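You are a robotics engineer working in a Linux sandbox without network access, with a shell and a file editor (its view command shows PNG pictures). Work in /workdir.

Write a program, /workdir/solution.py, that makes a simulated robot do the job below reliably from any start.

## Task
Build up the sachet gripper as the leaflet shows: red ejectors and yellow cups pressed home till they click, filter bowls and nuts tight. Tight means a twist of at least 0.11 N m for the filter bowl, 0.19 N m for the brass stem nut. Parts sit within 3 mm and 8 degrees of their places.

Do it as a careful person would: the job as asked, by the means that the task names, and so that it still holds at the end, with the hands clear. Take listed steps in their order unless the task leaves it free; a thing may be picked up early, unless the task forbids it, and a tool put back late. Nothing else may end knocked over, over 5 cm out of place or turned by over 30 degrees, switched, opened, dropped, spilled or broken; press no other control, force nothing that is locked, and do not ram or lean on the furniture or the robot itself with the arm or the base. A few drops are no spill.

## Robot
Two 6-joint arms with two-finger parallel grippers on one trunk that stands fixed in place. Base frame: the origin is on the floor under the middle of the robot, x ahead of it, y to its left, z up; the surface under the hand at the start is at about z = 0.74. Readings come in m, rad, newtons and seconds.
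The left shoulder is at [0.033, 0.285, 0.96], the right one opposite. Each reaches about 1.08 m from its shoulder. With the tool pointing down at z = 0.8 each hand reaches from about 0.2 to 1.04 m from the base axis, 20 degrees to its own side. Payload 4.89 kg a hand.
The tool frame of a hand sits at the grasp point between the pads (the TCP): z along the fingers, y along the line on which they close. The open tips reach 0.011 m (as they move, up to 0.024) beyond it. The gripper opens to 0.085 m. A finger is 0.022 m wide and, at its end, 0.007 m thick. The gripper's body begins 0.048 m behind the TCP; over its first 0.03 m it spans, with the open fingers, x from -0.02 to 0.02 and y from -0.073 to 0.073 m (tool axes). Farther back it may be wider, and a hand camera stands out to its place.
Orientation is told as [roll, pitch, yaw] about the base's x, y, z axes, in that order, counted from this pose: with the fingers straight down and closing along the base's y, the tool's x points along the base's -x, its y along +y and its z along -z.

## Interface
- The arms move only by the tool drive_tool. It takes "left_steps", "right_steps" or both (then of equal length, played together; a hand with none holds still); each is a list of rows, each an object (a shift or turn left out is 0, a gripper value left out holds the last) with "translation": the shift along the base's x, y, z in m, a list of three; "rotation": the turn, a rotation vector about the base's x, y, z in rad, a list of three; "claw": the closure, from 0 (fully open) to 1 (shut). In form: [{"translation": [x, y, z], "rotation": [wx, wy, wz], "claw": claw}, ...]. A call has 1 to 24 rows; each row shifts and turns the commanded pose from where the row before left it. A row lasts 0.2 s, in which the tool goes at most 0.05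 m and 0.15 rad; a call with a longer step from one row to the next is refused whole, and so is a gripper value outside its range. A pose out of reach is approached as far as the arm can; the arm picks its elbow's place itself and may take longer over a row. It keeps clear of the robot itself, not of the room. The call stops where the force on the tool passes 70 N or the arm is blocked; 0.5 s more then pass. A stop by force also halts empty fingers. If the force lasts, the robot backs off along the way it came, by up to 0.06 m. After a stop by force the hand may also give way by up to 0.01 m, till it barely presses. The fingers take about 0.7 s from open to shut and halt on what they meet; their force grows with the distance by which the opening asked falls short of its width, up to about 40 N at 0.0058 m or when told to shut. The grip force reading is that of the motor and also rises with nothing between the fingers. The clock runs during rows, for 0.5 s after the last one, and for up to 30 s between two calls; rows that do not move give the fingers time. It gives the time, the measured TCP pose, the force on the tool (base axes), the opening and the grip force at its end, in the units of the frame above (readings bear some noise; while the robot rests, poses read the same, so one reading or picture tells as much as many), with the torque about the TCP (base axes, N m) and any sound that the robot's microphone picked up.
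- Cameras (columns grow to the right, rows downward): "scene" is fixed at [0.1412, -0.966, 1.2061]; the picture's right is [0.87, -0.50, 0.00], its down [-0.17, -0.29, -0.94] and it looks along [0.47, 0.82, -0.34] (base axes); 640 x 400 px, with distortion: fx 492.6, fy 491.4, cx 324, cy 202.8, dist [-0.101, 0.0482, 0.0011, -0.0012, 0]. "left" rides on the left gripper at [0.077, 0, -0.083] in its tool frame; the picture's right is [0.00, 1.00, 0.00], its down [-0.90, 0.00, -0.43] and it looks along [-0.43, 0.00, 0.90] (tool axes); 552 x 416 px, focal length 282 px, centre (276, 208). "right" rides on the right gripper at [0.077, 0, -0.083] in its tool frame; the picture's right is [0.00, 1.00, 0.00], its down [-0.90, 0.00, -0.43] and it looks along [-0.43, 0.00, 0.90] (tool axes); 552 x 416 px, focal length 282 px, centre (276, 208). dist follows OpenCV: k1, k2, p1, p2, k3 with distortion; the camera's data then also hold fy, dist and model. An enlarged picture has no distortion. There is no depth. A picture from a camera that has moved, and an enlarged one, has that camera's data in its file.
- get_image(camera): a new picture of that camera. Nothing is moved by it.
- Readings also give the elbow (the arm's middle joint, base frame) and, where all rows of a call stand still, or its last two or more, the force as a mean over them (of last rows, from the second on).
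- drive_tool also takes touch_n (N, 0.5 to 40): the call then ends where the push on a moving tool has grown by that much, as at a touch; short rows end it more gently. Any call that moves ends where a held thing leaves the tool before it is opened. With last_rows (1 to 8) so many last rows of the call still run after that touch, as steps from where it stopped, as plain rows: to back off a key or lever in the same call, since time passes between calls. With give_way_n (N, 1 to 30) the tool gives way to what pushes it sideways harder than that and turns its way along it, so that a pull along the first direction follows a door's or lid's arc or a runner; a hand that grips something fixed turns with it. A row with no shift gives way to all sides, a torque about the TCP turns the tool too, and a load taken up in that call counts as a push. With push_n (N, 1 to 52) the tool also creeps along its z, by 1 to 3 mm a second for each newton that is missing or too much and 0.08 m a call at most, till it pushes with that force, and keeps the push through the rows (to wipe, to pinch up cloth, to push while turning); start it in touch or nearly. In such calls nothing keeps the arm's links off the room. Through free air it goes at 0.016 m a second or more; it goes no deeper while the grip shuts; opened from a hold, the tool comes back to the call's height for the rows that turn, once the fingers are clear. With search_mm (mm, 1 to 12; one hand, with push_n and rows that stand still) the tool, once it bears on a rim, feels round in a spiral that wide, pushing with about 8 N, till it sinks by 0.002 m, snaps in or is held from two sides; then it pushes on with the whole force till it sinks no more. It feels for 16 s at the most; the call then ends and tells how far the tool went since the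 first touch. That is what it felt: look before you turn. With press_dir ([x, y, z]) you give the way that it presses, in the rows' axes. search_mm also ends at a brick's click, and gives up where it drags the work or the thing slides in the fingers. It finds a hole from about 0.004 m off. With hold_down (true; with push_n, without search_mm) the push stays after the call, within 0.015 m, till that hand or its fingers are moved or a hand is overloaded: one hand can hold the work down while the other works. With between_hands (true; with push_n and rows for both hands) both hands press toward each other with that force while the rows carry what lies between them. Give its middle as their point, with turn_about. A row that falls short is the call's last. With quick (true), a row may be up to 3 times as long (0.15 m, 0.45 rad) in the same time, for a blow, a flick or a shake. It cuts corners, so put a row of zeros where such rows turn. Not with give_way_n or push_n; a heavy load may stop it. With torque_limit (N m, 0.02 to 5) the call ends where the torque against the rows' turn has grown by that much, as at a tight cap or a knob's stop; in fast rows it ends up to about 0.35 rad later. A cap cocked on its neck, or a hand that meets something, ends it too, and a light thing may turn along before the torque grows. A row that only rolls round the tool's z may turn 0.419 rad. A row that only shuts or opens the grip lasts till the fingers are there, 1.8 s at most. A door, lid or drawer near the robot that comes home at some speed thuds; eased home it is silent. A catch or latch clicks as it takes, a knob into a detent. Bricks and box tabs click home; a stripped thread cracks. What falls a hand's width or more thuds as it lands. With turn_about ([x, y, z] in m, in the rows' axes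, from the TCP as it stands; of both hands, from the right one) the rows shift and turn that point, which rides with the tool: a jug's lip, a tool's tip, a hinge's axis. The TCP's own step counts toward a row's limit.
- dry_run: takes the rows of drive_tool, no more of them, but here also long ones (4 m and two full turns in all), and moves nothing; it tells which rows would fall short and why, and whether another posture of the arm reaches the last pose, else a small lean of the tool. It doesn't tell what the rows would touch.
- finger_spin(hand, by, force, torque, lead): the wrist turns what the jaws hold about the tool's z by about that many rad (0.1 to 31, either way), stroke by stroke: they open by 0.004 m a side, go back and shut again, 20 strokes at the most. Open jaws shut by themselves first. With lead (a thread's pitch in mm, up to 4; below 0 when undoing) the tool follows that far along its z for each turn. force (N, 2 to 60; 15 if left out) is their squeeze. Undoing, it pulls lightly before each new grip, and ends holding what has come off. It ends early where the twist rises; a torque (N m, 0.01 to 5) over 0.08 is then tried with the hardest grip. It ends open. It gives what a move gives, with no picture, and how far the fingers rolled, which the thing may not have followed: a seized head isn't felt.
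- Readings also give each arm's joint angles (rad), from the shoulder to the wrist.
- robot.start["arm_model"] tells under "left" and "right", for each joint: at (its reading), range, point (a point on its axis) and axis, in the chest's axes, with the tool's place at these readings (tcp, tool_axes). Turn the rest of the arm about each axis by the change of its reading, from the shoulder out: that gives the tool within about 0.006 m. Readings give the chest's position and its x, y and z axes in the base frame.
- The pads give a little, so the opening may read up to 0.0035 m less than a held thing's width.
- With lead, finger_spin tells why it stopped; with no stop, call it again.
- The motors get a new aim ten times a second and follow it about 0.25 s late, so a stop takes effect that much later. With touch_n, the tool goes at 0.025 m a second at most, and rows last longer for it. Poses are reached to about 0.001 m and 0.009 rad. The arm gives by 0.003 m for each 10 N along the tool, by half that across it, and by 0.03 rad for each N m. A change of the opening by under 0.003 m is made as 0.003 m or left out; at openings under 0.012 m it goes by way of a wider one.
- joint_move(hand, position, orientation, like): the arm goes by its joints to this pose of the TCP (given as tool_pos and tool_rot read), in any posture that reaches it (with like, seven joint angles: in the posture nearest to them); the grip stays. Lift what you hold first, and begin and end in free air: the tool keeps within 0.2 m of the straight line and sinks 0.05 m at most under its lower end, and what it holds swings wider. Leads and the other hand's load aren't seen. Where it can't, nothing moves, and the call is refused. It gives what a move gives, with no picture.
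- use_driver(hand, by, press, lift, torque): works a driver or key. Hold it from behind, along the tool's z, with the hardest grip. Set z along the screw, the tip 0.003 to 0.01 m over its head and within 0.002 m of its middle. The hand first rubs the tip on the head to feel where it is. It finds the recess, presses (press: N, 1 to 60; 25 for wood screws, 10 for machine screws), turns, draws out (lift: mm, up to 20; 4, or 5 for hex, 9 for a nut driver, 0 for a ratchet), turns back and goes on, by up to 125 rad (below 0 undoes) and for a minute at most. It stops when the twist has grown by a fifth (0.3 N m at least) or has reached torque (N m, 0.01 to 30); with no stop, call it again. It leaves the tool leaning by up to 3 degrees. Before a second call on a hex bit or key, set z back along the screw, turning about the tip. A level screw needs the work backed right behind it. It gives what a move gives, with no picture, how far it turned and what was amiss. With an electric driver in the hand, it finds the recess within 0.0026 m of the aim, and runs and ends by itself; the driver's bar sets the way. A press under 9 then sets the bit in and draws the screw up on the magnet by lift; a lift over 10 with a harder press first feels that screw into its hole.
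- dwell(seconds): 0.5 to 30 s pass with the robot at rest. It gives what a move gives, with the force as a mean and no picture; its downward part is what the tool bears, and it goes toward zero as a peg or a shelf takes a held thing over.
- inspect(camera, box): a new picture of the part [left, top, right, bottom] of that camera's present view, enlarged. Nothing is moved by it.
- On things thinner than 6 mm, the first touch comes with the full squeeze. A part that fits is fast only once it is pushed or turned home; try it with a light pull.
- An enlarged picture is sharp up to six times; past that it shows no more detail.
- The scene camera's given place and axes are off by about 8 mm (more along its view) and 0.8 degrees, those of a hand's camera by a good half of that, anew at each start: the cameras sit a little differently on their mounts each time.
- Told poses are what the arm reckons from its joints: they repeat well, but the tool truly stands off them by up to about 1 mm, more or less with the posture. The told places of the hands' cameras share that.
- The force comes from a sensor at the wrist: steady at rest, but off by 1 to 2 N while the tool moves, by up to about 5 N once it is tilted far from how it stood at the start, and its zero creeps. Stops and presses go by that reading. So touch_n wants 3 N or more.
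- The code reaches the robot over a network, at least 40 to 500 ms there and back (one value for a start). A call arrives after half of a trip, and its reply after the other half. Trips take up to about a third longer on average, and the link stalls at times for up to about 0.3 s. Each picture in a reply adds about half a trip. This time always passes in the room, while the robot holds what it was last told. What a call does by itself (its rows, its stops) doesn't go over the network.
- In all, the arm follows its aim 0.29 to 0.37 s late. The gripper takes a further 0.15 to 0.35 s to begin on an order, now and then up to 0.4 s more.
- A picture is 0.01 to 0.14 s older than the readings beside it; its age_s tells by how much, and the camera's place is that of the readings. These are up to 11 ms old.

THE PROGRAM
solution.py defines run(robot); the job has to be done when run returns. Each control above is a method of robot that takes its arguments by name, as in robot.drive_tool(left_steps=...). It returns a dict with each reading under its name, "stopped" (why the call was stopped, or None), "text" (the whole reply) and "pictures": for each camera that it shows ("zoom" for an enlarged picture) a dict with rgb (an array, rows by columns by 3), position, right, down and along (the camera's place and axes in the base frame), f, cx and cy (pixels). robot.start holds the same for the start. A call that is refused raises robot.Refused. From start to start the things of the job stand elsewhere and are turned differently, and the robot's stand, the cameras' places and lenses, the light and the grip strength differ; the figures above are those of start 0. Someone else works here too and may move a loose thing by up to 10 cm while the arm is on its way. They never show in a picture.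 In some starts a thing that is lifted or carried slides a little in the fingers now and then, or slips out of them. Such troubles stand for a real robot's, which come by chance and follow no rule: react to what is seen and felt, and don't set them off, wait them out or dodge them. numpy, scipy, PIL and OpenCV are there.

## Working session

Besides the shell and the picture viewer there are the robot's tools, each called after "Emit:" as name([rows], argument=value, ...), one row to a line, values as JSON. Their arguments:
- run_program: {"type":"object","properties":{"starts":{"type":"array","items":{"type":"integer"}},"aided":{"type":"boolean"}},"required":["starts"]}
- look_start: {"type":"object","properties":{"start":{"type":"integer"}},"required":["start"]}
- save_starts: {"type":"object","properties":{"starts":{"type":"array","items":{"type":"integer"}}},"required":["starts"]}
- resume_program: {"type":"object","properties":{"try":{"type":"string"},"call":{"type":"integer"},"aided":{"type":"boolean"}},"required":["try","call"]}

Start 0 reads:
time: 0.0
left_tool_pos: [0.5277, 0.1896, 1.1157]
left_tool_rot: [0.003, -0.007, -0.003]
left_wrist_force: [0.0, 0.0, 0.0]
left_moment: [0.0, 0.0, 0.0]
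left_finger_gap: 0.0853
left_gripper_force: 0.1
left_joint angles: [0.199, 0.028, 0.0, 1.614, 1.646, 1.576, 0.197]
left_elbow: [0.0701, 0.4108, 1.3848]
right_tool_pos: [0.5095, -0.2331, 1.0977]
right_tool_rot: [0.0, 0.0, 0.002]
right_wrist_force: [0.0, 0.0, 0.0]
right_moment: [0.0, 0.0, 0.0]
right_finger_gap: 0.0853
right_gripper_force: 0.0
right_joint angles: [0.115, -0.051, 0.0, 1.737, 1.686, 1.571, 0.113]
right_elbow: [0.0381, -0.4159, 1.3839]
chest position: [-0.0001, -0.0, 0.9599]
chest axes: [[1.0, -0.0004, 0.0], [0.0004, 1.0, 0.0], [0.0, 0.0, 1.0]]
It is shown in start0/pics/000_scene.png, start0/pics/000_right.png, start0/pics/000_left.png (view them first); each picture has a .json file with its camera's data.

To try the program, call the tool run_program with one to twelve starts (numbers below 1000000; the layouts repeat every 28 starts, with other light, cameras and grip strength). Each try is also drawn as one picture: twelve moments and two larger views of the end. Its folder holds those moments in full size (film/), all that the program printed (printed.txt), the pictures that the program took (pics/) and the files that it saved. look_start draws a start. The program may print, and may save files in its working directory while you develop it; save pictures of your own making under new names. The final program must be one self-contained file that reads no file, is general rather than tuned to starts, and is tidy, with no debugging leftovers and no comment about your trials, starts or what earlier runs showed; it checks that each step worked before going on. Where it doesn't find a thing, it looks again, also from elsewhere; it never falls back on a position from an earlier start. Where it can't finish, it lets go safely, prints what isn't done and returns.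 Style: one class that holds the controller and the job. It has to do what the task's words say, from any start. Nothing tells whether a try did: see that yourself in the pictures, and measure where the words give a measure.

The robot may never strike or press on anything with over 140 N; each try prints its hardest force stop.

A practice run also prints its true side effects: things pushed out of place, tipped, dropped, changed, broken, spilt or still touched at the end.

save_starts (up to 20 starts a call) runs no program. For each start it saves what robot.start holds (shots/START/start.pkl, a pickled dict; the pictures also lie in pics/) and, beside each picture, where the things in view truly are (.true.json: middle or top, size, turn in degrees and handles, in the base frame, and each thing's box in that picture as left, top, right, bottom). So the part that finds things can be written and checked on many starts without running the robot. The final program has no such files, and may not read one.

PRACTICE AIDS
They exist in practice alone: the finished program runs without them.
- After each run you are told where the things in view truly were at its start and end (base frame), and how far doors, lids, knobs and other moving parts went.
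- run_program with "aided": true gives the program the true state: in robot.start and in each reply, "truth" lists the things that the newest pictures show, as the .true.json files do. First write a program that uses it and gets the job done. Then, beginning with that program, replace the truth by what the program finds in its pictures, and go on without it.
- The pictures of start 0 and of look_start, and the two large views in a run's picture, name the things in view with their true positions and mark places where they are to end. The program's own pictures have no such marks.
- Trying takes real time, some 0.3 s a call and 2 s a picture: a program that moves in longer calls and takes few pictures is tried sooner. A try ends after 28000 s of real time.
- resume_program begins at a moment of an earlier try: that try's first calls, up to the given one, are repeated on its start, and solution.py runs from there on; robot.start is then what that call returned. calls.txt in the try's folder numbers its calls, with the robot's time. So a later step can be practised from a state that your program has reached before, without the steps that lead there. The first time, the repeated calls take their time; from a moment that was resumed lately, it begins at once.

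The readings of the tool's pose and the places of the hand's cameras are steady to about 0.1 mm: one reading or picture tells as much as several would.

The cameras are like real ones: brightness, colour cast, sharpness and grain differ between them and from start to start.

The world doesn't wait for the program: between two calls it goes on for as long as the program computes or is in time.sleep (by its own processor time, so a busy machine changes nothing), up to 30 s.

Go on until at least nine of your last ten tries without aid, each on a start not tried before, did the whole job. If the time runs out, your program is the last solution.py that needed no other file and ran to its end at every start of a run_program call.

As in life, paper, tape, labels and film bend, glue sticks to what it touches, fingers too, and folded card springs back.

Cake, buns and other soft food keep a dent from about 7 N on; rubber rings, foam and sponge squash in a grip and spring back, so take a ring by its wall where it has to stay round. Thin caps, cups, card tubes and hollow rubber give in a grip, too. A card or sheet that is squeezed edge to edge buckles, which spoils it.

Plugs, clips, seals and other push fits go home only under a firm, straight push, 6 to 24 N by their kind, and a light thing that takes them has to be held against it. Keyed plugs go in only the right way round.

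```bash
cd /workdir; ls -laR . | head -50; cat start0/pics/*.json; nproc; free -g; python3 -c "import cv2, scipy, numpy; print(cv2.__version__, scipy.__version__, numpy.__version__)"
```

```text
.:
total 16
drwxr-xr-x  4 agent agent 4096 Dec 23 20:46 .
drwxr-xr-x 22 root  root  4096 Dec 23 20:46 ..
drwxr-xr-x  2 agent agent 4096 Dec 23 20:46 pics
drwxr-xr-x  3 agent agent 4096 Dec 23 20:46 start0

./pics:
total 8
drwxr-xr-x 2 agent agent 4096 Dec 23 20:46 .
drwxr-xr-x 4 agent agent 4096 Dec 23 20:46 ..

./start0:
total 12
drwxr-xr-x 3 agent agent 4096 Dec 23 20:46 .
drwxr-xr-x 4 agent agent 4096 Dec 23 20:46 ..
drwxr-xr-x 2 agent agent 4096 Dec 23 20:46 pics

./start0/pics:
total 1024
drwxr-xr-x 2 agent agent   4096 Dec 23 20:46 .
drwxr-xr-x 3 agent agent   4096 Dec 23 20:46 ..
-rw-r--r-- 1 agent agent    195 Jan  1  1970 000_left.json
-rw-r--r-- 1 agent agent 292877 Jan  1  1970 000_left.png
-rw-r--r-- 1 agent agent    197 Jan  1  1970 000_right.json
-rw-r--r-- 1 agent agent 368727 Jan  1  1970 000_right.png
-rw-r--r-- 1 agent agent    275 Jan  1  1970 000_scene.json
-rw-r--r-- 1 agent agent 358939 Jan  1  1970 000_scene.png
{"position": [0.4514, 0.1898, 1.1984], "right": [0.0025, 1.0, 0.0025], "down": [0.9002, -0.0033, 0.4354], "along": [0.4354, 0.0011, -0.9002], "f": 281.6, "cx": 276.0, "cy": 208.0, "age_s": 0.112}{"position": [0.4331, -0.2335, 1.1806], "right": [-0.0015, 1.0, -0.001], "down": [0.9027, 0.0019, 0.4303], "along": [0.4303, -0.0002, -0.9027], "f": 281.6, "cx": 276.0, "cy": 208.0, "age_s": 0.109}{"position": [0.1412, -0.966, 1.2061], "right": [0.868, -0.4966, 0.0], "down": [-0.1684, -0.2943, -0.9407], "along": [0.4672, 0.8165, -0.3391], "f": 492.6, "cx": 324.0, "cy": 202.8, "fy": 491.4, "dist": [-0.101, 0.0482, 0.0011, -0.0012, 0], "model": "radial", "age_s":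 0.109}2
               total        used        free      shared  buff/cache   available
Mem:               3           0           3           0           0           3
Swap:              0           0           0
4.12.0 1.16.1 2.3.5
```

View /workdir/start0/pics/000_scene.png

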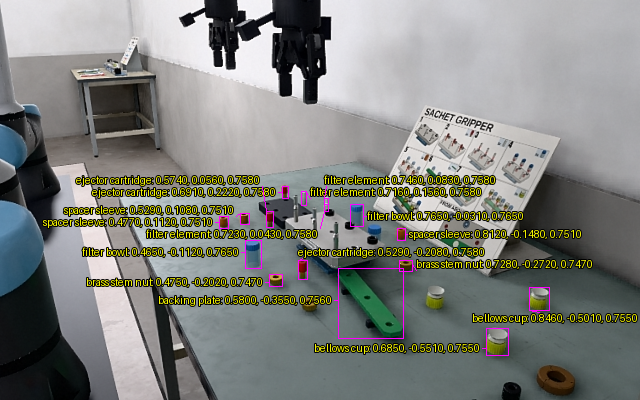

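View /workdir/start0/pics/000_right.png

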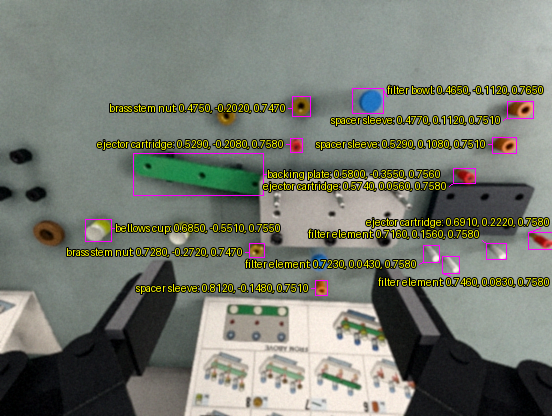

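View /workdir/start0/pics/000_left.png

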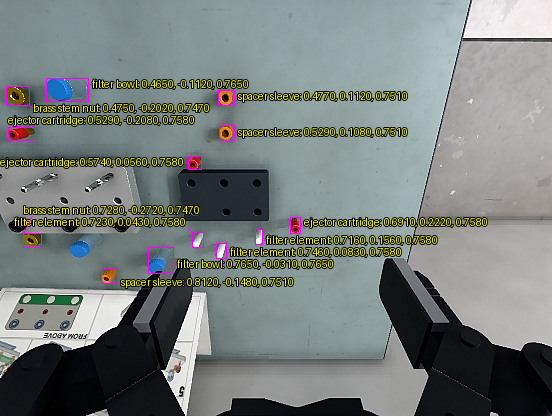

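Emit:
save_starts(starts=[0,1,2,3,4,5,6,7,8,9,10,11,12,13])

```text
shots/0: start.pkl, pics/000_scene.true.json, pics/000_right.true.json, pics/000_left.true.json
shots/1: start.pkl, pics/000_scene.true.json, pics/000_right.true.json, pics/000_left.true.json
shots/2: start.pkl, pics/000_scene.true.json, pics/000_right.true.json, pics/000_left.true.json
shots/3: start.pkl, pics/000_scene.true.json, pics/000_right.true.json, pics/000_left.true.json
shots/4: start.pkl, pics/000_scene.true.json, pics/000_right.true.json, pics/000_left.true.json
shots/5: start.pkl, pics/000_scene.true.json, pics/000_right.true.json, pics/000_left.true.json
shots/6: start.pkl, pics/000_scene.true.json, pics/000_right.true.json, pics/000_left.true.json
shots/7: start.pkl, pics/000_scene.true.json, pics/000_right.true.json, pics/000_left.true.json
shots/8: start.pkl, pics/000_scene.true.json, pics/000_right.true.json, pics/000_left.true.json
shots/9: start.pkl, pics/000_scene.true.json, pics/000_right.true.json, pics/000_left.true.json
shots/10: start.pkl, pics/000_scene.true.json, pics/000_right.true.json, pics/000_left.true.json
shots/11: start.pkl, pics/000_scene.true.json, pics/000_right.true.json, pics/000_left.true.json
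shots/12: start.pkl, pics/000_scene.true.json, pics/000_right.true.json, pics/000_left.true.json
shots/13: start.pkl, pics/000_scene.true.json, pics/000_right.true.json, pics/000_left.true.json
```

Emit:
look_start(start=1)

```text
time: 0.0
left_tool_pos: [0.5251, 0.4243, 1.051]
left_tool_rot: [0.0, 0.0, -0.002]
left_wrist_force: [0.0, 0.0, 0.0]
left_moment: [0.0, 0.0, 0.0]
left_finger_gap: 0.0851
left_gripper_force: 0.1
left_joint angles: [-0.302, -0.086, 0.0, 1.888, 1.803, 1.571, -0.302]
left_elbow: [0.0281, 0.4032, 1.383]
right_tool_pos: [0.5495, -0.1109, 1.0317]
right_tool_rot: [0.0, 0.0, -0.002]
right_wrist_force: [0.0, 0.0, 0.0]
right_moment: [0.0, 0.0, 0.0]
right_finger_gap: 0.0851
right_gripper_force: 0.1
right_joint angles: [0.33, 0.201, 0.0, 1.635, 1.836, 1.571, 0.33]
right_elbow: [0.138, -0.386, 1.3759]
chest position: [-0.0001, -0.0, 0.96]
chest axes: [[1.0, -0.0004, 0.0], [0.0004, 1.0, 0.0], [0.0, 0.0, 1.0]]
pictures: runs/002_start1/pics/000_scene.png, runs/002_start1/pics/000_right.png, runs/002_start1/pics/000_left.png
```

```bash
cd /workdir; ls -R shots/0 runs; cat shots/0/pics/000_scene.true.json; echo; python3 -c "
import pickle
d=pickle.load(open('shots/0/start.pkl','rb'))
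for k,v in d.items():
    if k=='pictures':
        for c,p in v.items(): print(c,{a:(b if a!='rgb' else b.shape) for a,b in p.items()})
    else: print(k,repr(v))
"
```

```text
runs:
002_start1

runs/002_start1:
pics

runs/002_start1/pics:
000_left.json
000_left.png
000_right.json
000_right.png
000_scene.json
000_scene.png

shots/0:
pics
start.pkl

shots/0/pics:
000_left.json
000_left.png
000_left.true.json
000_right.json
000_right.png
000_right.true.json
000_scene.json
000_scene.png
000_scene.true.json
{"time_s": 0.0, "things": [{"name": "filter element", "centre": [0.716, 0.156, 0.758], "size": [0.012, 0.012, 0.036], "yaw": -35.0, "tilt": 0, "foot_top_z": [0.74, 0.776], "box": [301, 191, 306, 205]}, {"name": "spacer sleeve", "centre": [0.477, 0.112, 0.751], "size": [0.02, 0.019, 0.022], "yaw": -51.0, "tilt": 0, "foot_top_z": [0.74, 0.762], "box": [219, 216, 228, 228]}, {"name": "filter element", "centre": [0.723, 0.043, 0.758], "size": [0.012, 0.012, 0.036], "yaw": 69.0, "tilt": 0, "foot_top_z": [0.74, 0.776], "box": [324, 204, 328, 211]}, {"name": "spacer sleeve", "centre": [0.529, 0.108, 0.751], "size": [0.02, 0.019, 0.022], "yaw": -44.0, "tilt": 0, "foot_top_z": [0.74, 0.762], "box": [240, 213, 249, 224]}, {"name": "filter element", "centre": [0.746, 0.083, 0.758], "size": [0.012, 0.012, 0.036], "yaw": 13.0, "tilt": 0, "foot_top_z": [0.74, 0.776], "box": [324, 198, 328, 204]}, {"name": "spacer sleeve", "centre": [0.812, -0.148, 0.751], "size": [0.02, 0.019, 0.022], "yaw": -143.0, "tilt": 0, "foot_top_z": [0.74, 0.762], "box": [397, 228, 405, 240]}, {"name": "backing plate", "centre": [0.58, -0.355, 0.756], "size": [0.216, 0.034, 0.008], "yaw": -100.0, "tilt": 0, "foot_top_z": [0.752, 0.76], "box": [338, 268, 403, 338]}, {"name": "ejector cartridge", "centre": [0.691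, 0.222, 0.758], "size": [0.016, 0.016, 0.036], "yaw": 68.0, "tilt": 0, "foot_top_z": [0.74, 0.776], "box": [282, 186, 288, 198]}, {"name": "filter bowl", "centre": [0.765, -0.031, 0.765], "size": [0.029, 0.029, 0.05], "yaw": -16.0, "tilt": 0, "foot_top_z": [0.74, 0.79], "box": [350, 204, 363, 226]}, {"name": "brass stem nut", "centre": [0.728, -0.272, 0.747], "size": [0.026, 0.025, 0.014], "yaw": 123.0, "tilt": 0, "foot_top_z": [0.74, 0.754], "box": [399, 260, 412, 271]}, {"name": "bellows cup", "centre": [0.685, -0.551, 0.755], "size": [0.028, 0.028, 0.03], "yaw": 22.0, "tilt": 0, "foot_top_z": [0.74, 0.77], "box": [486, 328, 508, 355]}, {"name": "ejector cartridge", "centre": [0.529, -0.208, 0.758], "size": [0.016, 0.016, 0.036], "yaw": -106.0, "tilt": 0, "foot_top_z": [0.74, 0.776], "box": [298, 260, 307, 279]}, {"name": "filter bowl", "centre": [0.465, -0.112, 0.765], "size": [0.029, 0.029, 0.05], "yaw": 67.0, "tilt": 0, "foot_top_z": [0.74, 0.79], "box": [245, 240, 261, 268]}, {"name": "brass stem nut", "centre": [0.475, -0.202, 0.747], "size": [0.026, 0.025, 0.014], "yaw": 19.0, "tilt": 0, "foot_top_z": [0.74, 0.754], "box": [269, 274, 282, 286]}, {"name": "bellows cup", "centre": [0.846, -0.501, 0.755], "size": [0.028, 0.028, 0.03], "yaw": 0.0, "tilt": 0, "foot_top_z": [0.74, 0.77], "box": [529, 287, 549, 310]}, {"name": "ejector cartridge", "centre": [0.574, 0.056, 0.758], "size": [0.016, 0.016, 0.036], "yaw": -159.0, "tilt": 0, "foot_top_z": [0.74, 0.776], "box": [266, 211, 273, 227]}]}
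stopped None
text 'time: 0.0\nleft_tool_pos: [0.5277, 0.1896, 1.1157]\nleft_tool_rot: [0.003, -0.007, -0.003]\nleft_wrist_force: [0.0, 0.0, 0.0]\nleft_moment: [0.0, 0.0, 0.0]\nleft_finger_gap: 0.0853\nleft_gripper_force: 0.1\nleft_joint angles: [0.199, 0.028, 0.0, 1.614, 1.646, 1.576, 0.197]\nleft_elbow: [0.0701, 0.4108, 1.3848]\nright_tool_pos: [0.5095, -0.2331, 1.0977]\nright_tool_rot: [0.0, 0.0, 0.002]\nright_wrist_force: [0.0, 0.0, 0.0]\nright_moment: [0.0, 0.0, 0.0]\nright_finger_gap: 0.0853\nright_gripper_force: 0.0\nright_joint angles: [0.115, -0.051, 0.0, 1.737, 1.686, 1.571, 0.113]\nright_elbow: [0.0381, -0.4159, 1.3839]\nchest position: [-0.0001, -0.0, 0.9599]\nchest axes: [[1.0, -0.0004, 0.0], [0.0004, 1.0, 0.0], [0.0, 0.0, 1.0]]'
time 0.0
left_tool_pos [0.5277, 0.1896, 1.1157]
left_tool_rot [0.003, -0.007, -0.003]
left_wrist_force [0.0, 0.0, 0.0]
left_moment [0.0, 0.0, 0.0]
left_finger_gap 0.0853
left_gripper_force 0.1
left_joint angles [0.199, 0.028, 0.0, 1.614, 1.646, 1.576, 0.197]
left_elbow [0.0701, 0.4108, 1.3848]
right_tool_pos [0.5095, -0.2331, 1.0977]
right_tool_rot [0.0, 0.0, 0.002]
right_wrist_force [0.0, 0.0, 0.0]
right_moment [0.0, 0.0, 0.0]
right_finger_gap 0.0853
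right_gripper_force 0.0
right_joint angles [0.115, -0.051, 0.0, 1.737, 1.686, 1.571, 0.113]
right_elbow [0.0381, -0.4159, 1.3839]
chest position [-0.0001, -0.0, 0.9599]
chest axes [[1.0, -0.0004, 0.0], [0.0004, 1.0, 0.0], [0.0, 0.0, 1.0]]
scene {'position': array([ 0.1412, -0.966 ,  1.2061]), 'right': array([ 0.868 , -0.4966,  0.    ]), 'down': array([-0.1684, -0.2943, -0.9407]), 'along': array([ 0.4672,  0.8165, -0.3391]), 'f': 492.6, 'cx': 324.0, 'cy': 202.8, 'fy': 491.4, 'dist': array([-0.101 ,  0.0482,  0.0011, -0.0012,  0.    ]), 'model': 'radial', 'age_s': 0.109, 'rgb': (400, 640, 3)}
right {'position': array([ 0.4331, -0.2335,  1.1806]), 'right': array([-0.0015,  1.    , -0.001 ]), 'down': array([0.9027, 0.0019, 0.4303]), 'along': array([ 4.303e-01, -2.000e-04, -9.027e-01]), 'f': 281.6, 'cx': 276.0, 'cy': 208.0, 'age_s': 0.109, 'rgb': (416, 552, 3)}
left {'position': array([0.4514, 0.1898, 1.1984]), 'right': array([0.0025, 1.    , 0.0025]), 'down': array([ 0.9002, -0.0033,  0.4354]), 'along': array([ 0.4354,  0.0011, -0.9002]), 'f': 281.6, 'cx': 276.0, 'cy': 208.0, 'age_s': 0.112, 'rgb': (416, 552, 3)}
arm_model {'left': {'at': [0.19949, 0.0274, 0.0, 1.61373, 1.64654, 1.57533, 0.19687], 'range': [[-2.96706, 2.96706], [-1.65806, 1.95477], [0.0, 0.0], [0.03491, 2.86234], [-1.15192, 4.76475], [-2.96706, 2.96706], [-3.05433, 3.05433]], 'point': [[0.06, 0.42, 0.0], [0.0327, 0.2847, 0.0], [0.0327, 0.2847, 0.0], [0.07, 0.4108, 0.4248], [0.4533, 0.3333, 0.3973], [0.4282, 0.2089, 0.3973], [0.5268, 0.1894, 0.2978]], 'axis': [[0.0, 0.0, -1.0], [0.1982, 0.9802, 0.0], [0.0, 0.0, 0.0], [0.1982, 0.9802, 0.0], [-0.1982, -0.9802, 0.0], [0.9802, -0.1982, 0.0055], [-0.0062, -0.0033, 1.0]], 'slides': [False, False, False, False, False, False, False], 'tcp': [0.5277, 0.1898, 0.1558],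 'tool_axes': [[-1.0, 0.0027, -0.0062], [0.0027, 1.0, 0.0033], [0.0062, 0.0033, -1.0]]}, 'right': {'at': [0.11572, -0.05027, 0.0, 1.7359, 1.68599, 1.57097, 0.11432], 'range': [[-2.96706, 2.96706], [-1.65806, 1.95477], [0.0, 0.0], [0.03491, 2.86234], [-1.15192, 4.76475], [-2.96706, 2.96706], [-3.05433, 3.05433]], 'point': [[0.06, -0.42, 0.0], [0.0441, -0.2829, 0.0], [0.0441, -0.2829, 0.0], [0.038, -0.4155, 0.4245], [0.4248, -0.3706, 0.3795], [0.4102, -0.2444, 0.3795], [0.5095, -0.2329, 0.2796]], 'axis': [[0.0, 0.0, 1.0], [-0.1154, 0.9933, 0.0], [0.0, 0.0, 0.0], [-0.1154, 0.9933, 0.0], [0.1154, -0.9933, 0.0], [-0.9933, -0.1154, -0.0004], [0.0004, -0.0001, -1.0]], 'slides': [False, False, False, False, False, False, False], 'tcp': [0.5096, -0.2329, 0.1375], 'tool_axes': [[-1.0, -0.0014, -0.0004], [-0.0014, 1.0, -0.0001], [0.0004, -0.0001, -1.0]]}}
```

View /workdir/runs/002_start1/pics/000_scene.png

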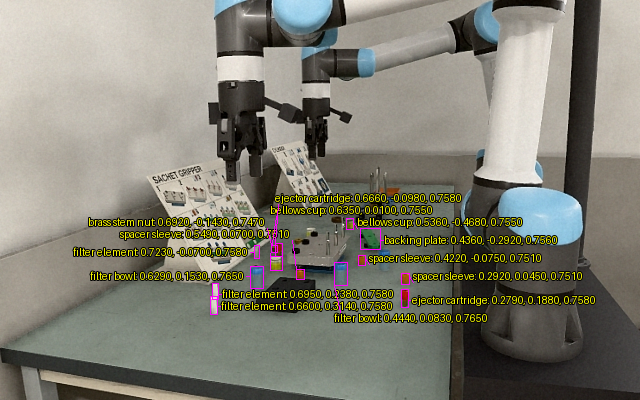

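```bash
cd /workdir; cat > solution.py <<'E'
import numpy as np
from PIL import Image
def run(robot):
    r=robot.inspect(camera="scene",box=[380,95,570,290])
    print(r['text'])
    print({k:(v if k!='rgb' else v.shape) for k,v in r['pictures']['zoom'].items()})
    robot.inspect(camera="scene",box=[400,100,500,180])
    robot.inspect(camera="scene",box=[470,110,570,200])
    robot.inspect(camera="scene",box=[380,150,480,230])
    robot.inspect(camera="scene",box=[440,180,540,270])
    robot.inspect(camera="scene",box=[280,190,400,290])
    print(robot.start.get('truth'))
E
python3 - <<'E'
import pickle,numpy as np
from PIL import Image
ims=[]
for s in range(14):
    d=pickle.load(open(f'shots/{s}/start.pkl','rb'))
    ims.append(d['pictures']['scene']['rgb'])
Image.fromarray(np.vstack([np.hstack(ims[i*3:i*3+3]) for i in range(4)])).save('pics/m.png')
E
```

```text
(no output)
```

Emit:
run_program(starts=[0], aided=true)

```text
start 0: the program ran to its end; ended at 1 s after 6 calls; force stops 0; side effects: none; picture: runs/003_start0/film.png
truly, at the start (base frame, m): filter element middle [0.716, 0.156, 0.758], turned -35.0 degrees; spacer sleeve middle [0.477, 0.112, 0.751], turned -51.0 degrees; filter element middle [0.723, 0.043, 0.758], turned 69.0 degrees; spacer sleeve middle [0.529, 0.108, 0.751], turned -44.0 degrees; filter element middle [0.746, 0.083, 0.758], turned 13.0 degrees; spacer sleeve middle [0.812, -0.148, 0.751], turned -143.0 degrees; backing plate middle [0.58, -0.355, 0.756], turned -100.0 degrees; ejector cartridge middle [0.691, 0.222, 0.758], turned 68.0 degrees; filter bowl middle [0.765, -0.031, 0.765], turned -16.0 degrees; brass stem nut middle [0.728, -0.272, 0.747], turned 123.0 degrees; bellows cup middle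 [0.685, -0.551, 0.755], turned 22.0 degrees; ejector cartridge middle [0.529, -0.208, 0.758], turned -106.0 degrees; filter bowl middle [0.465, -0.112, 0.765], turned 67.0 degrees; brass stem nut middle [0.475, -0.202, 0.747], turned 19.0 degrees; bellows cup middle [0.846, -0.501, 0.755], turned 0.0 degrees; ejector cartridge middle [0.574, 0.056, 0.758], turned -159.0 degrees
truly, at the end (base frame, m): filter element middle [0.716, 0.156, 0.758], turned -35.0 degrees; spacer sleeve middle [0.477, 0.112, 0.751], turned -51.0 degrees; filter element middle [0.723, 0.043, 0.758], turned 69.0 degrees; spacer sleeve middle [0.529, 0.108, 0.751], turned -44.0 degrees; filter element middle [0.746, 0.083, 0.758], turned 13.0 degrees; spacer sleeve middle [0.812, -0.148, 0.751], turned -143.0 degrees; backing plate middle [0.58, -0.355, 0.756], turned -100.0 degrees; ejector cartridge middle [0.691, 0.222, 0.758], turned 68.0 degrees; filter bowl middle [0.765, -0.031, 0.765], turned -16.0 degrees; brass stem nut middle [0.728, -0.272, 0.747], turned 123.0 degrees; bellows cup middle [0.685, -0.551, 0.755], turned 22.0 degrees; ejector cartridge middle [0.529, -0.208, 0.758], turned -106.0 degrees; filter bowl middle [0.465, -0.112, 0.765], turned 67.0 degrees; brass stem nut middle [0.475, -0.202, 0.747], turned 19.0 degrees; bellows cup middle [0.846, -0.501, 0.755], turned 0.0 degrees; ejector cartridge middle [0.574, 0.056, 0.758], turned -159.0 degrees
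,  0.    ]), 'down': array([-0.1684, -0.2943, -0.9407]), 'along': array([ 0.4672,  0.8165, -0.3391]), 'f': 972.0, 'cx': 14.5, 'cy': 219.9, 'age_s': 0.112, 'rgb': (397, 640, 3)}
[{'name': 'filter element', 'centre': [0.716, 0.156, 0.758], 'size': [0.012, 0.012, 0.036], 'yaw': -35.0, 'tilt': 0, 'foot_top_z': [0.74, 0.776]}, {'name': 'spacer sleeve', 'centre': [0.477, 0.112, 0.751], 'size': [0.02, 0.019, 0.022], 'yaw': -51.0, 'tilt': 0, 'foot_top_z': [0.74, 0.762]}, {'name': 'filter element', 'centre': [0.723, 0.043, 0.758], 'size': [0.012, 0.012, 0.036], 'yaw': 69.0, 'tilt': 0, 'foot_top_z': [0.74, 0.776]}, {'name': 'spacer sleeve', 'centre': [0.529, 0.108, 0.751], 'size': [0.02, 0.019, 0.022], 'yaw': -44.0, 'tilt': 0, 'foot_top_z': [0.74, 0.762]}, {'name': 'filter element', 'centre': [0.746, 0.083, 0.758], 'size': [0.012, 0.012, 0.036], 'yaw': 13.0, 'tilt': 0, 'foot_top_z': [0.74, 0.776]}, {'name': 'spacer sleeve', 'centre': [0.812, -0.148, 0.751], 'size': [0.02, 0.019, 0.022], 'yaw': -143.0, 'tilt': 0, 'foot_top_z': [0.74, 0.762]}, {'name': 'backing plate', 'centre': [0.58, -0.355, 0.756], 'size': [0.216, 0.034, 0.008], 'yaw': -100.0, 'tilt': 0, 'foot_top_z': [0.752, 0.76]}, {'name': 'ejector cartridge', 'centre': [0.691, 0.222, 0.758], 'size': [0.016, 0.016, 0.036], 'yaw': 68.0, 'tilt': 0, 'foot_top_z': [0.74, 0.776]}, {'name': 'filter bowl', 'centre': [0.765, -0.031, 0.765], 'size': [0.029, 0.029, 0.05], 'yaw': -16.0, 'tilt': 0, 'foot_top_z': [0.74, 0.79]}, {'name': 'brass stem nut', 'centre': [0.728, -0.272, 0.747], 'size': [0.026, 0.025, 0.014], 'yaw': 123.0, 'tilt': 0, 'foot_top_z': [0.74, 0.754]}, {'name': 'bellows cup', 'centre': [0.685, -0.551, 0.755], 'size': [0.028, 0.028, 0.03], 'yaw': 22.0, 'tilt': 0, 'foot_top_z': [0.74, 0.77]}, {'name': 'ejector cartridge',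 'centre': [0.529, -0.208, 0.758], 'size': [0.016, 0.016, 0.036], 'yaw': -106.0, 'tilt': 0, 'foot_top_z': [0.74, 0.776]}, {'name': 'filter bowl', 'centre': [0.465, -0.112, 0.765], 'size': [0.029, 0.029, 0.05], 'yaw': 67.0, 'tilt': 0, 'foot_top_z': [0.74, 0.79]}, {'name': 'brass stem nut', 'centre': [0.475, -0.202, 0.747], 'size': [0.026, 0.025, 0.014], 'yaw': 19.0, 'tilt': 0, 'foot_top_z': [0.74, 0.754]}, {'name': 'bellows cup', 'centre': [0.846, -0.501, 0.755], 'size': [0.028, 0.028, 0.03], 'yaw': 0.0, 'tilt': 0, 'foot_top_z': [0.74, 0.77]}, {'name': 'ejector cartridge', 'centre': [0.574, 0.056, 0.758], 'size': [0.016, 0.016, 0.036], 'yaw': -159.0, 'tilt': 0, 'foot_top_z': [0.74, 0.776]}]
```

View /workdir/pics/m.png

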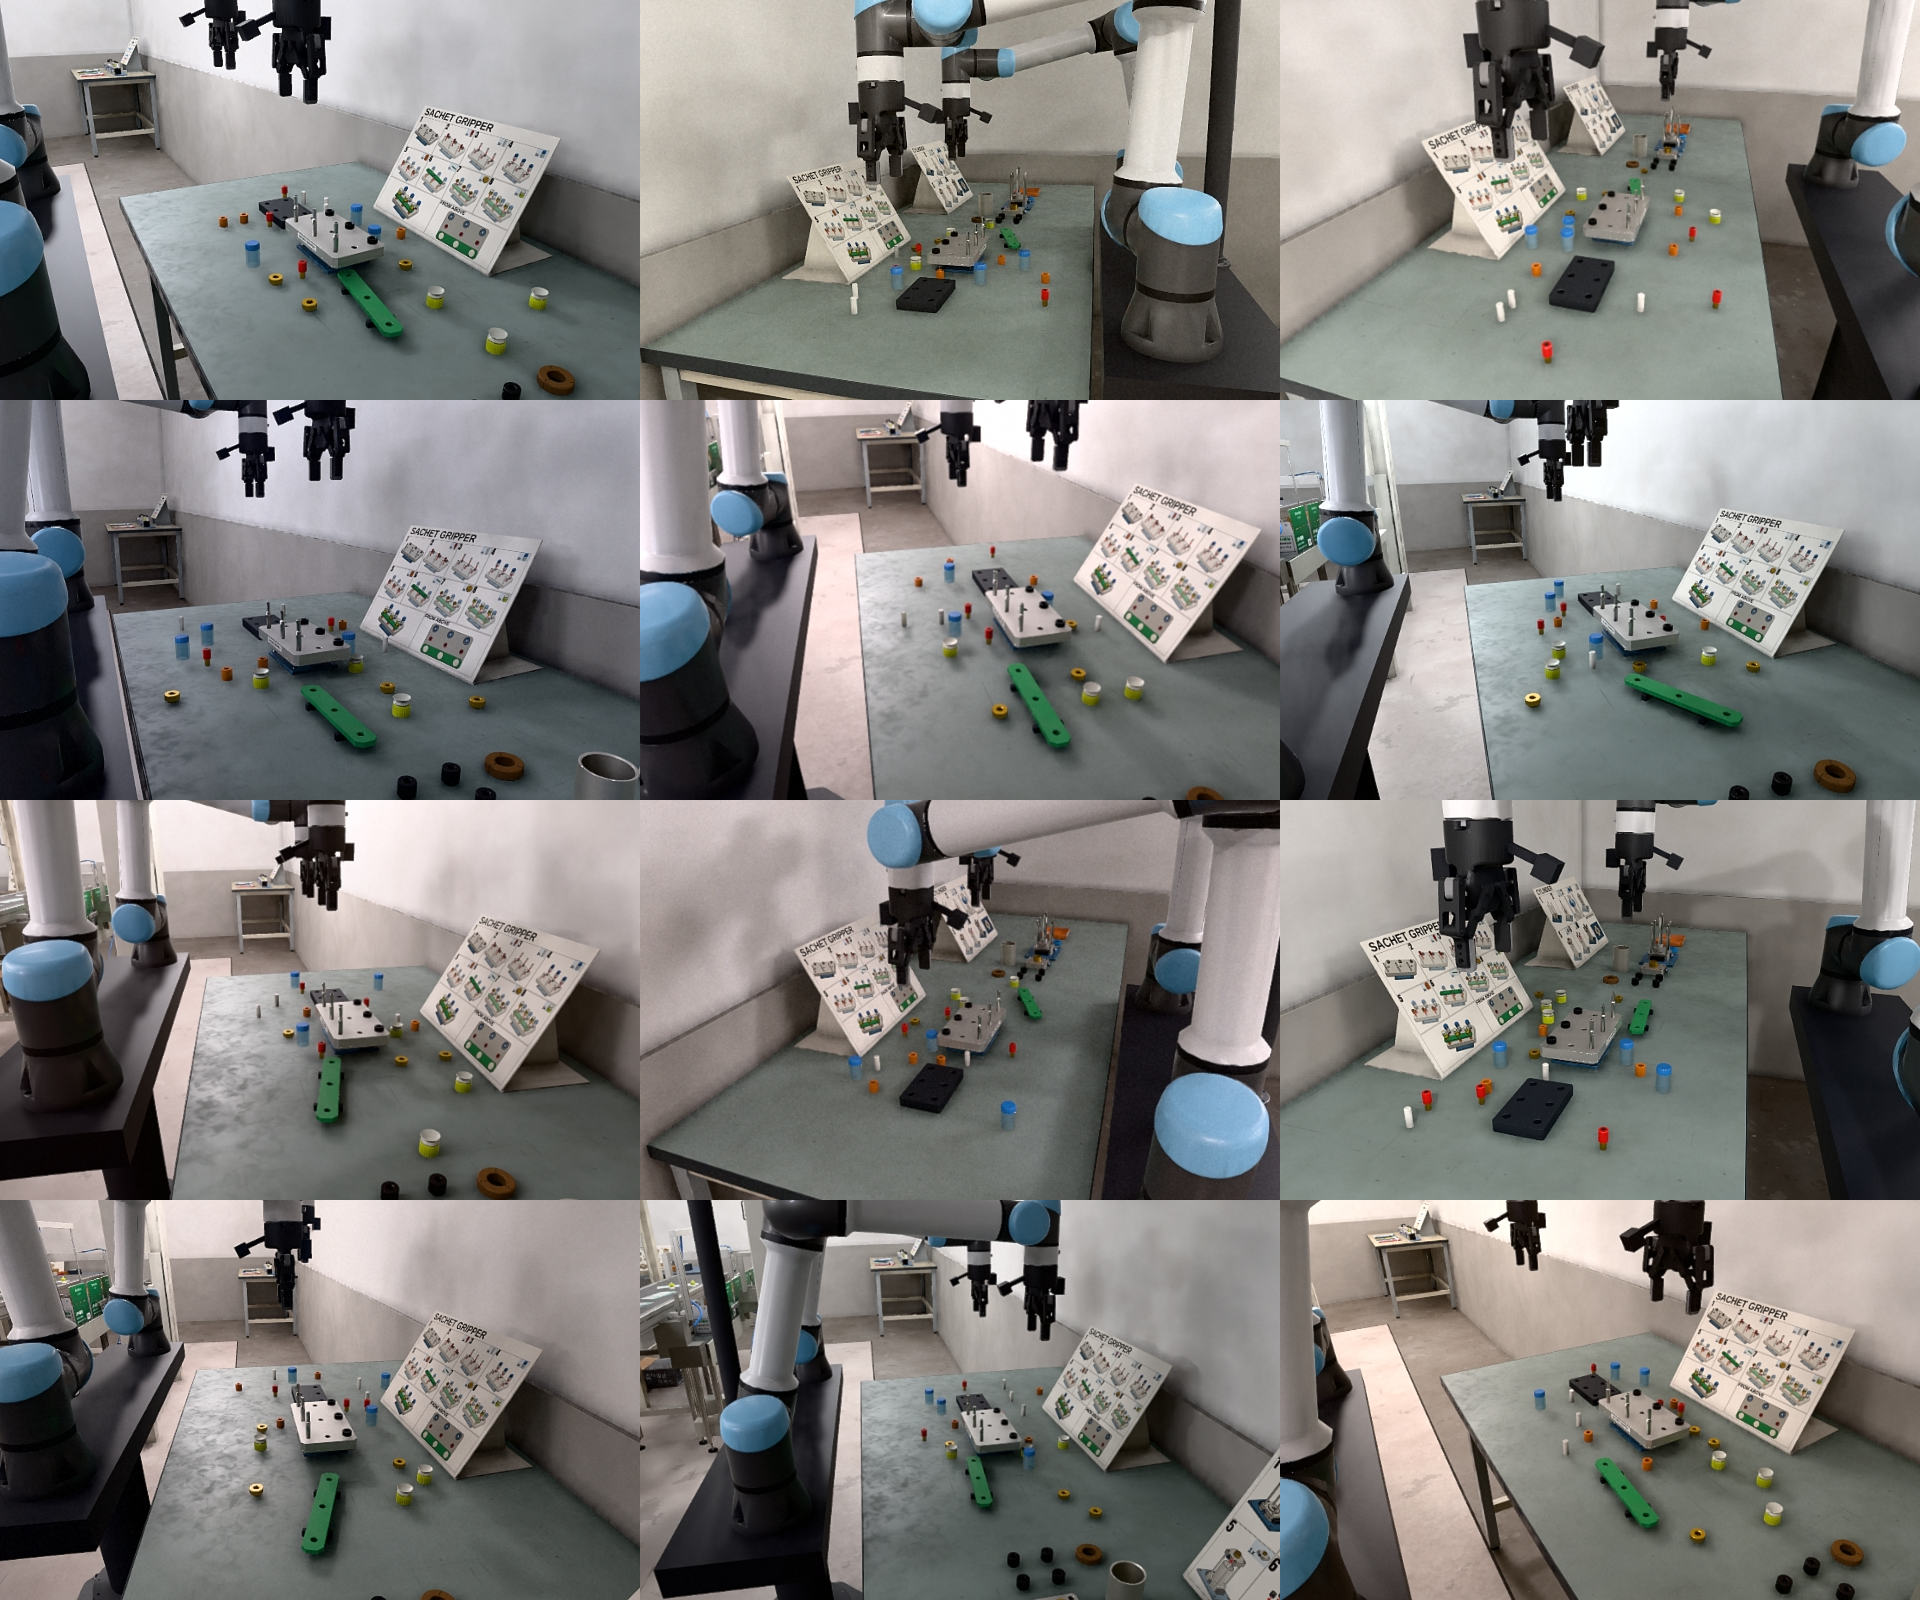

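```bash
cd /workdir; ls -R runs/003_start0; head -c 1500 runs/003_start0/printed.txt; cat runs/003_start0/calls.txt; cat runs/003_start0/pics/001*.json
```

```text
runs/003_start0:
calls.txt
film
film.png
pics
printed.txt
solution.py

runs/003_start0/film:
00_0s.png
01_0s.png
02_0s.png
03_0s.png
04_0s.png
05_0s.png
06_1s.png
07_1s.png
08_1s.png
09_1s.png
10_1s.png
11_1s.png

runs/003_start0/pics:
000_left.json
000_left.png
000_right.json
000_right.png
000_scene.json
000_scene.png
001_zoom.json
001_zoom.png
002_zoom.json
002_zoom.png
003_zoom.json
003_zoom.png
004_zoom.json
004_zoom.png
005_zoom.json
005_zoom.png
006_zoom.json
006_zoom.png
1.97 times; it has an f, cx and cy of its own
{'position': array([ 0.1412, -0.966 ,  1.2061]), 'right': array([ 0.868 , -0.4966,  0.    ]), 'down': array([-0.1684, -0.2943, -0.9407]), 'along': array([ 0.4672,  0.8165, -0.3391]), 'f': 972.0, 'cx': 14.5, 'cy': 219.9, 'age_s': 0.112, 'rgb': (397, 640, 3)}
[{'name': 'filter element', 'centre': [0.716, 0.156, 0.758], 'size': [0.012, 0.012, 0.036], 'yaw': -35.0, 'tilt': 0, 'foot_top_z': [0.74, 0.776]}, {'name': 'spacer sleeve', 'centre': [0.477, 0.112, 0.751], 'size': [0.02, 0.019, 0.022], 'yaw': -51.0, 'tilt': 0, 'foot_top_z': [0.74, 0.762]}, {'name': 'filter element', 'centre': [0.723, 0.043, 0.758], 'size': [0.012, 0.012, 0.036], 'yaw': 69.0, 'tilt': 0, 'foot_top_z': [0.74, 0.776]}, {'name': 'spacer sleeve', 'centre': [0.529, 0.108, 0.751], 'size': [0.02, 0.019, 0.022], 'yaw': -44.0, 'tilt': 0, 'foot_top_z': [0.74, 0.762]}, {'name': 'filter element', 'centre': [0.746, 0.083, 0.758], 'size': [0.012, 0.012, 0.036], 'yaw': 13.0, 'tilt': 0, 'foot_top_z': [0.74, 0.776]}, {'name': 'spacer sleeve', 'centre': [0.812, -0.148, 0.751], 'size': [0.02, 0.019, 0.022], 'yaw': -143.0, 'tilt': 0, 'foot_top_z':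 [0.74, 0.762]}, {'name': 'backing plate', 'centre': [0.58, -0.355, 0.756], 'size': [0.216, 0.034, 0.008], 'yaw': -100.0, 'tilt': 0, 'foot_top_z': [0.752, 0.76]}, {'name': 'ejector cartridge', 'centre': [0.691, 0.222, 0.758], 'size': [0.016, 0.016, 0.036], 'yaw': 68.0, 'tilt': 0, 'foot_top_z': [0.74, 0.776]}, {'name': 'filter bowl', 'centre1 0.1 s inspect
2 0.2 s inspect
3 0.4 s inspect
4 0.6 s inspect
5 0.8 s inspect
6 1.0 s inspect
{"position": [0.1412, -0.966, 1.2061], "right": [0.868, -0.4966, 0.0], "down": [-0.1684, -0.2943, -0.9407], "along": [0.4672, 0.8165, -0.3391], "f": 972.0, "cx": 14.5, "cy": 219.9, "age_s": 0.112}
```

View /workdir/runs/003_start0/film.png

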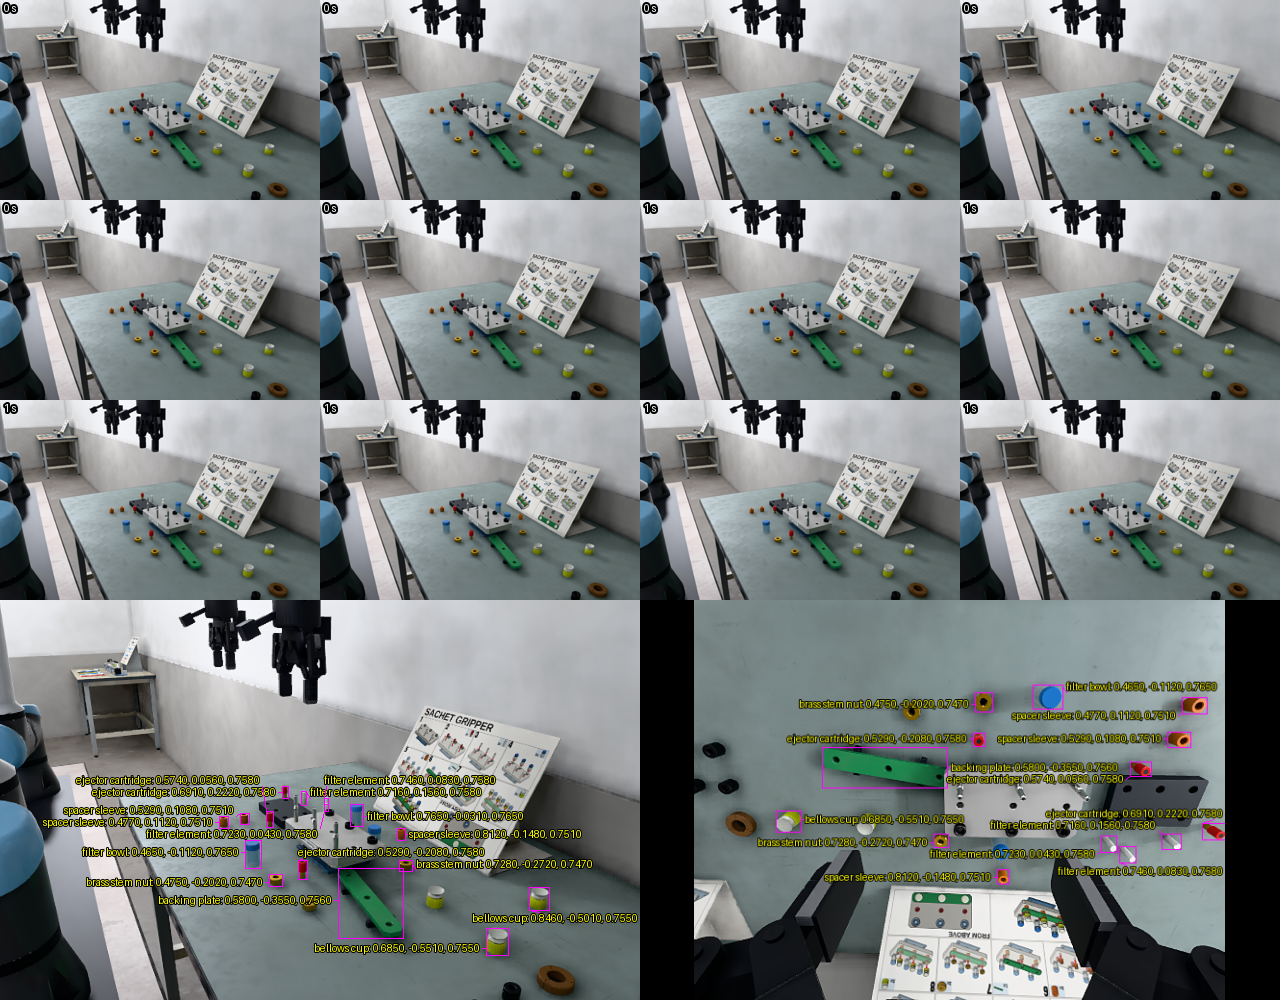

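View /workdir/runs/003_start0/pics/001_zoom.png

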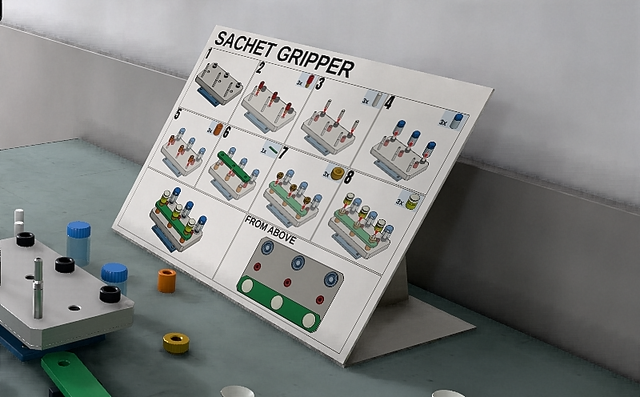

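View /workdir/runs/003_start0/pics/006_zoom.png

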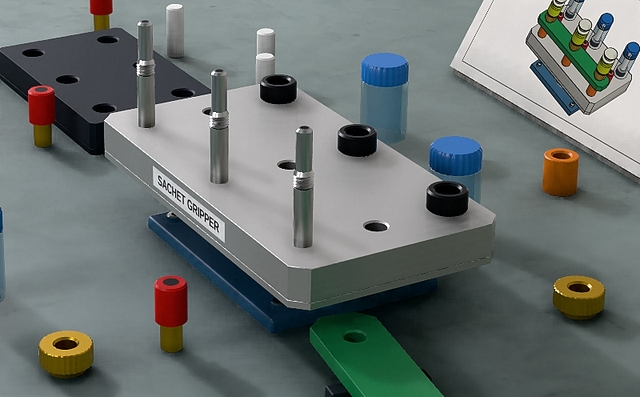

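View /workdir/runs/003_start0/pics/002_zoom.png

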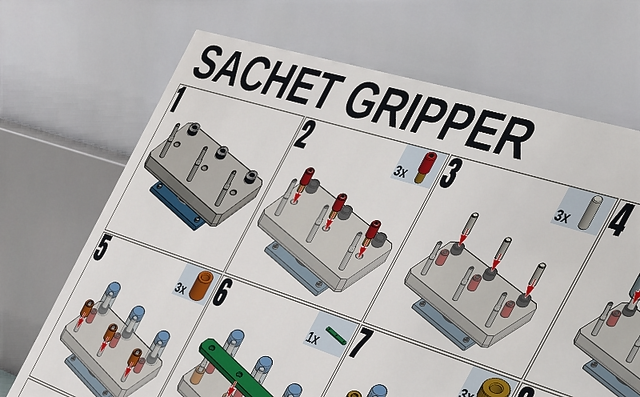

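```bash
cd /workdir; cat > lib.py <<'E'
import numpy as np
from scipy.spatial.transform import Rotation as Rot
R0=np.diag([-1.,1,-1])
def rmat(rpy): return Rot.from_euler('xyz',rpy).as_matrix()@R0
class B:
    def __init__(s,robot):
        s.robot=robot; s.r=robot.start
    def call(s,name,**k):
        r=getattr(s.robot,name)(**k)
        if 'left_tool_pos' in r or 'right_tool_pos' in r: s.r={**s.r,**r}
        return r
    def pos(s,h): return np.array(s.r[h+'_tool_pos'])
    def move(s,h,p,rpy,claw=None,step=0.045,**k):
        d=np.array(p)-s.pos(h)
        w=(Rot.from_euler('xyz',rpy)*Rot.from_euler('xyz',s.r[h+'_tool_rot']).inv()).as_rotvec()
        n=int(max(1,np.ceil(np.linalg.norm(d)/step),np.ceil(np.linalg.norm(w)/0.14)))
        row={'translation':list(d/n),'rotation':list(w/n)}
        if claw is not None: row['claw']=claw
        while n>0:
            r=s.call('drive_tool',**{h+'_steps':[row]*min(n,24)},**k); n-=24
        return r
E
cat lib.py > solution.py; cat >> solution.py <<'E'
def run(robot):
    b=B(robot)
    r=b.move('right',[0.78,-0.17,1.0],[0,-0.5,0])
    print(r['text']); print(r.keys()); print(r['pictures'].keys())
    r=robot.get_image(camera='right'); print(r['text'],r.keys())
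    for y in (0,120,240):
        for x in (60,200,340):
            robot.inspect(camera='right',box=[x,y,x+160,y+120])
    r=b.move('right',[0.6,-0.11,0.9],[0,0,0])
    r=robot.get_image(camera='right')
    robot.inspect(camera='right',box=[138,104,414,312])
    r=b.move('right',[0.6,-0.11,0.9],[0,0.44,0])
    r=robot.get_image(camera='right')
E
```

```text
(no output)
```

Emit:
run_program(starts=[0])

```text
start 0: the program ran to its end; ended at 8 s after 16 calls; force stops 0; side effects: none; picture: runs/004_start0/film.png
truly, at the start (base frame, m): filter element middle [0.716, 0.156, 0.758], turned -35.0 degrees; spacer sleeve middle [0.477, 0.112, 0.751], turned -51.0 degrees; filter element middle [0.723, 0.043, 0.758], turned 69.0 degrees; spacer sleeve middle [0.529, 0.108, 0.751], turned -44.0 degrees; filter element middle [0.746, 0.083, 0.758], turned 13.0 degrees; spacer sleeve middle [0.812, -0.148, 0.751], turned -143.0 degrees; backing plate middle [0.58, -0.355, 0.756], turned -100.0 degrees; ejector cartridge middle [0.691, 0.222, 0.758], turned 68.0 degrees; filter bowl middle [0.765, -0.031, 0.765], turned -16.0 degrees; brass stem nut middle [0.728, -0.272, 0.747], turned 123.0 degrees; bellows cup middle [0.685, -0.551, 0.755], turned 22.0 degrees; ejector cartridge middle [0.529, -0.208, 0.758], turned -106.0 degrees; filter bowl middle [0.465, -0.112, 0.765], turned 67.0 degrees; brass stem nut middle [0.475, -0.202, 0.747], turned 19.0 degrees; bellows cup middle [0.846, -0.501, 0.755], turned 0.0 degrees; ejector cartridge middle [0.574, 0.056, 0.758], turned -159.0 degrees
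truly, at the end (base frame, m): filter element middle [0.716, 0.156, 0.758], turned -35.0 degrees; spacer sleeve middle [0.477, 0.112, 0.751], turned -51.0 degrees; filter element middle [0.723, 0.043, 0.758], turned 69.0 degrees; spacer sleeve middle [0.529, 0.108, 0.751], turned -44.0 degrees; filter element middle [0.746, 0.083, 0.758], turned 13.0 degrees; spacer sleeve middle [0.812, -0.148, 0.751], turned -143.0 degrees; backing plate middle [0.58, -0.355, 0.756], turned -100.0 degrees; ejector cartridge middle [0.691, 0.222, 0.758], turned 68.0 degrees; filter bowl middle [0.765, -0.031, 0.765], turned -16.0 degrees; brass stem nut middle [0.728, -0.272, 0.747], turned 123.0 degrees; bellows cup middle [0.685, -0.551, 0.755], turned 22.0 degrees; ejector cartridge middle [0.529, -0.208, 0.758], turned -106.0 degrees; filter bowl middle [0.465, -0.112, 0.765], turned 67.0 degrees; brass stem nut middle [0.475, -0.202, 0.747], turned 19.0 degrees; bellows cup middle [0.846, -0.501, 0.755], turned 0.0 degrees; ejector cartridge middle [0.574, 0.056, 0.758], turned -159.0 degrees
time: 2.2
left_tool_pos: [0.5277, 0.1897, 1.1157]
left_tool_rot: [0.003, -0.007, -0.003]
left_wrist_force: [0.1, 0.1, -0.5]
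left_moment: [-0.02, 0.03, 0.0]
left_finger_gap: 0.0853
left_gripper_force: 0.0
left_joint angles: [0.201, 0.028, 0.0, 1.613, 1.648, 1.576, 0.197]
left_elbow: [0.0701, 0.4108, 1.3848]
right_tool_pos: [0.7795, -0.1699, 0.9992]
right_tool_rot: [0.002, -0.496, -0.003]
right_wrist_force: [-0.2, -0.7, -2.1]
right_moment: [0.06, -0.18, 0.04]
right_finger_gap: 0.0853
right_gripper_force: 0.1
right_joint angles: [0.187, 0.487, 0.0, 1.534, 2.51, 1.66, 0.168]
right_elbow: [0.2539, -0.376, 1.336]
right joints allow a turn about the tool's z of: [2.793, -3.142]
chest position: [0.0, 0.0001, 0.9599]
chest axes: [[1.0, 0.0001, -0.0001], [-0.0001, 1.0, -0.0001], [0.0001, 0.0001, 1.0]]
dict_keys(['stopped', 'text', 'time', 'left_tool_pos', 'left_tool_rot', 'left_wrist_force', 'left_moment', 'left_finger_gap', 'left_gripper_force', 'left_joint angles', 'left_elbow', 'right_tool_pos', 'right_tool_rot', 'right_wrist_force', 'right_moment', 'right_finger_gap', 'right_gripper_force', 'right_joint angles', 'right_elbow', "right joints allow a turn about the tool's z of", 'chest position', 'chest axes', 'pictures'])
dict_keys([])
taken dict_keys(['stopped', 'text', 'taken', 'pictures'])
```

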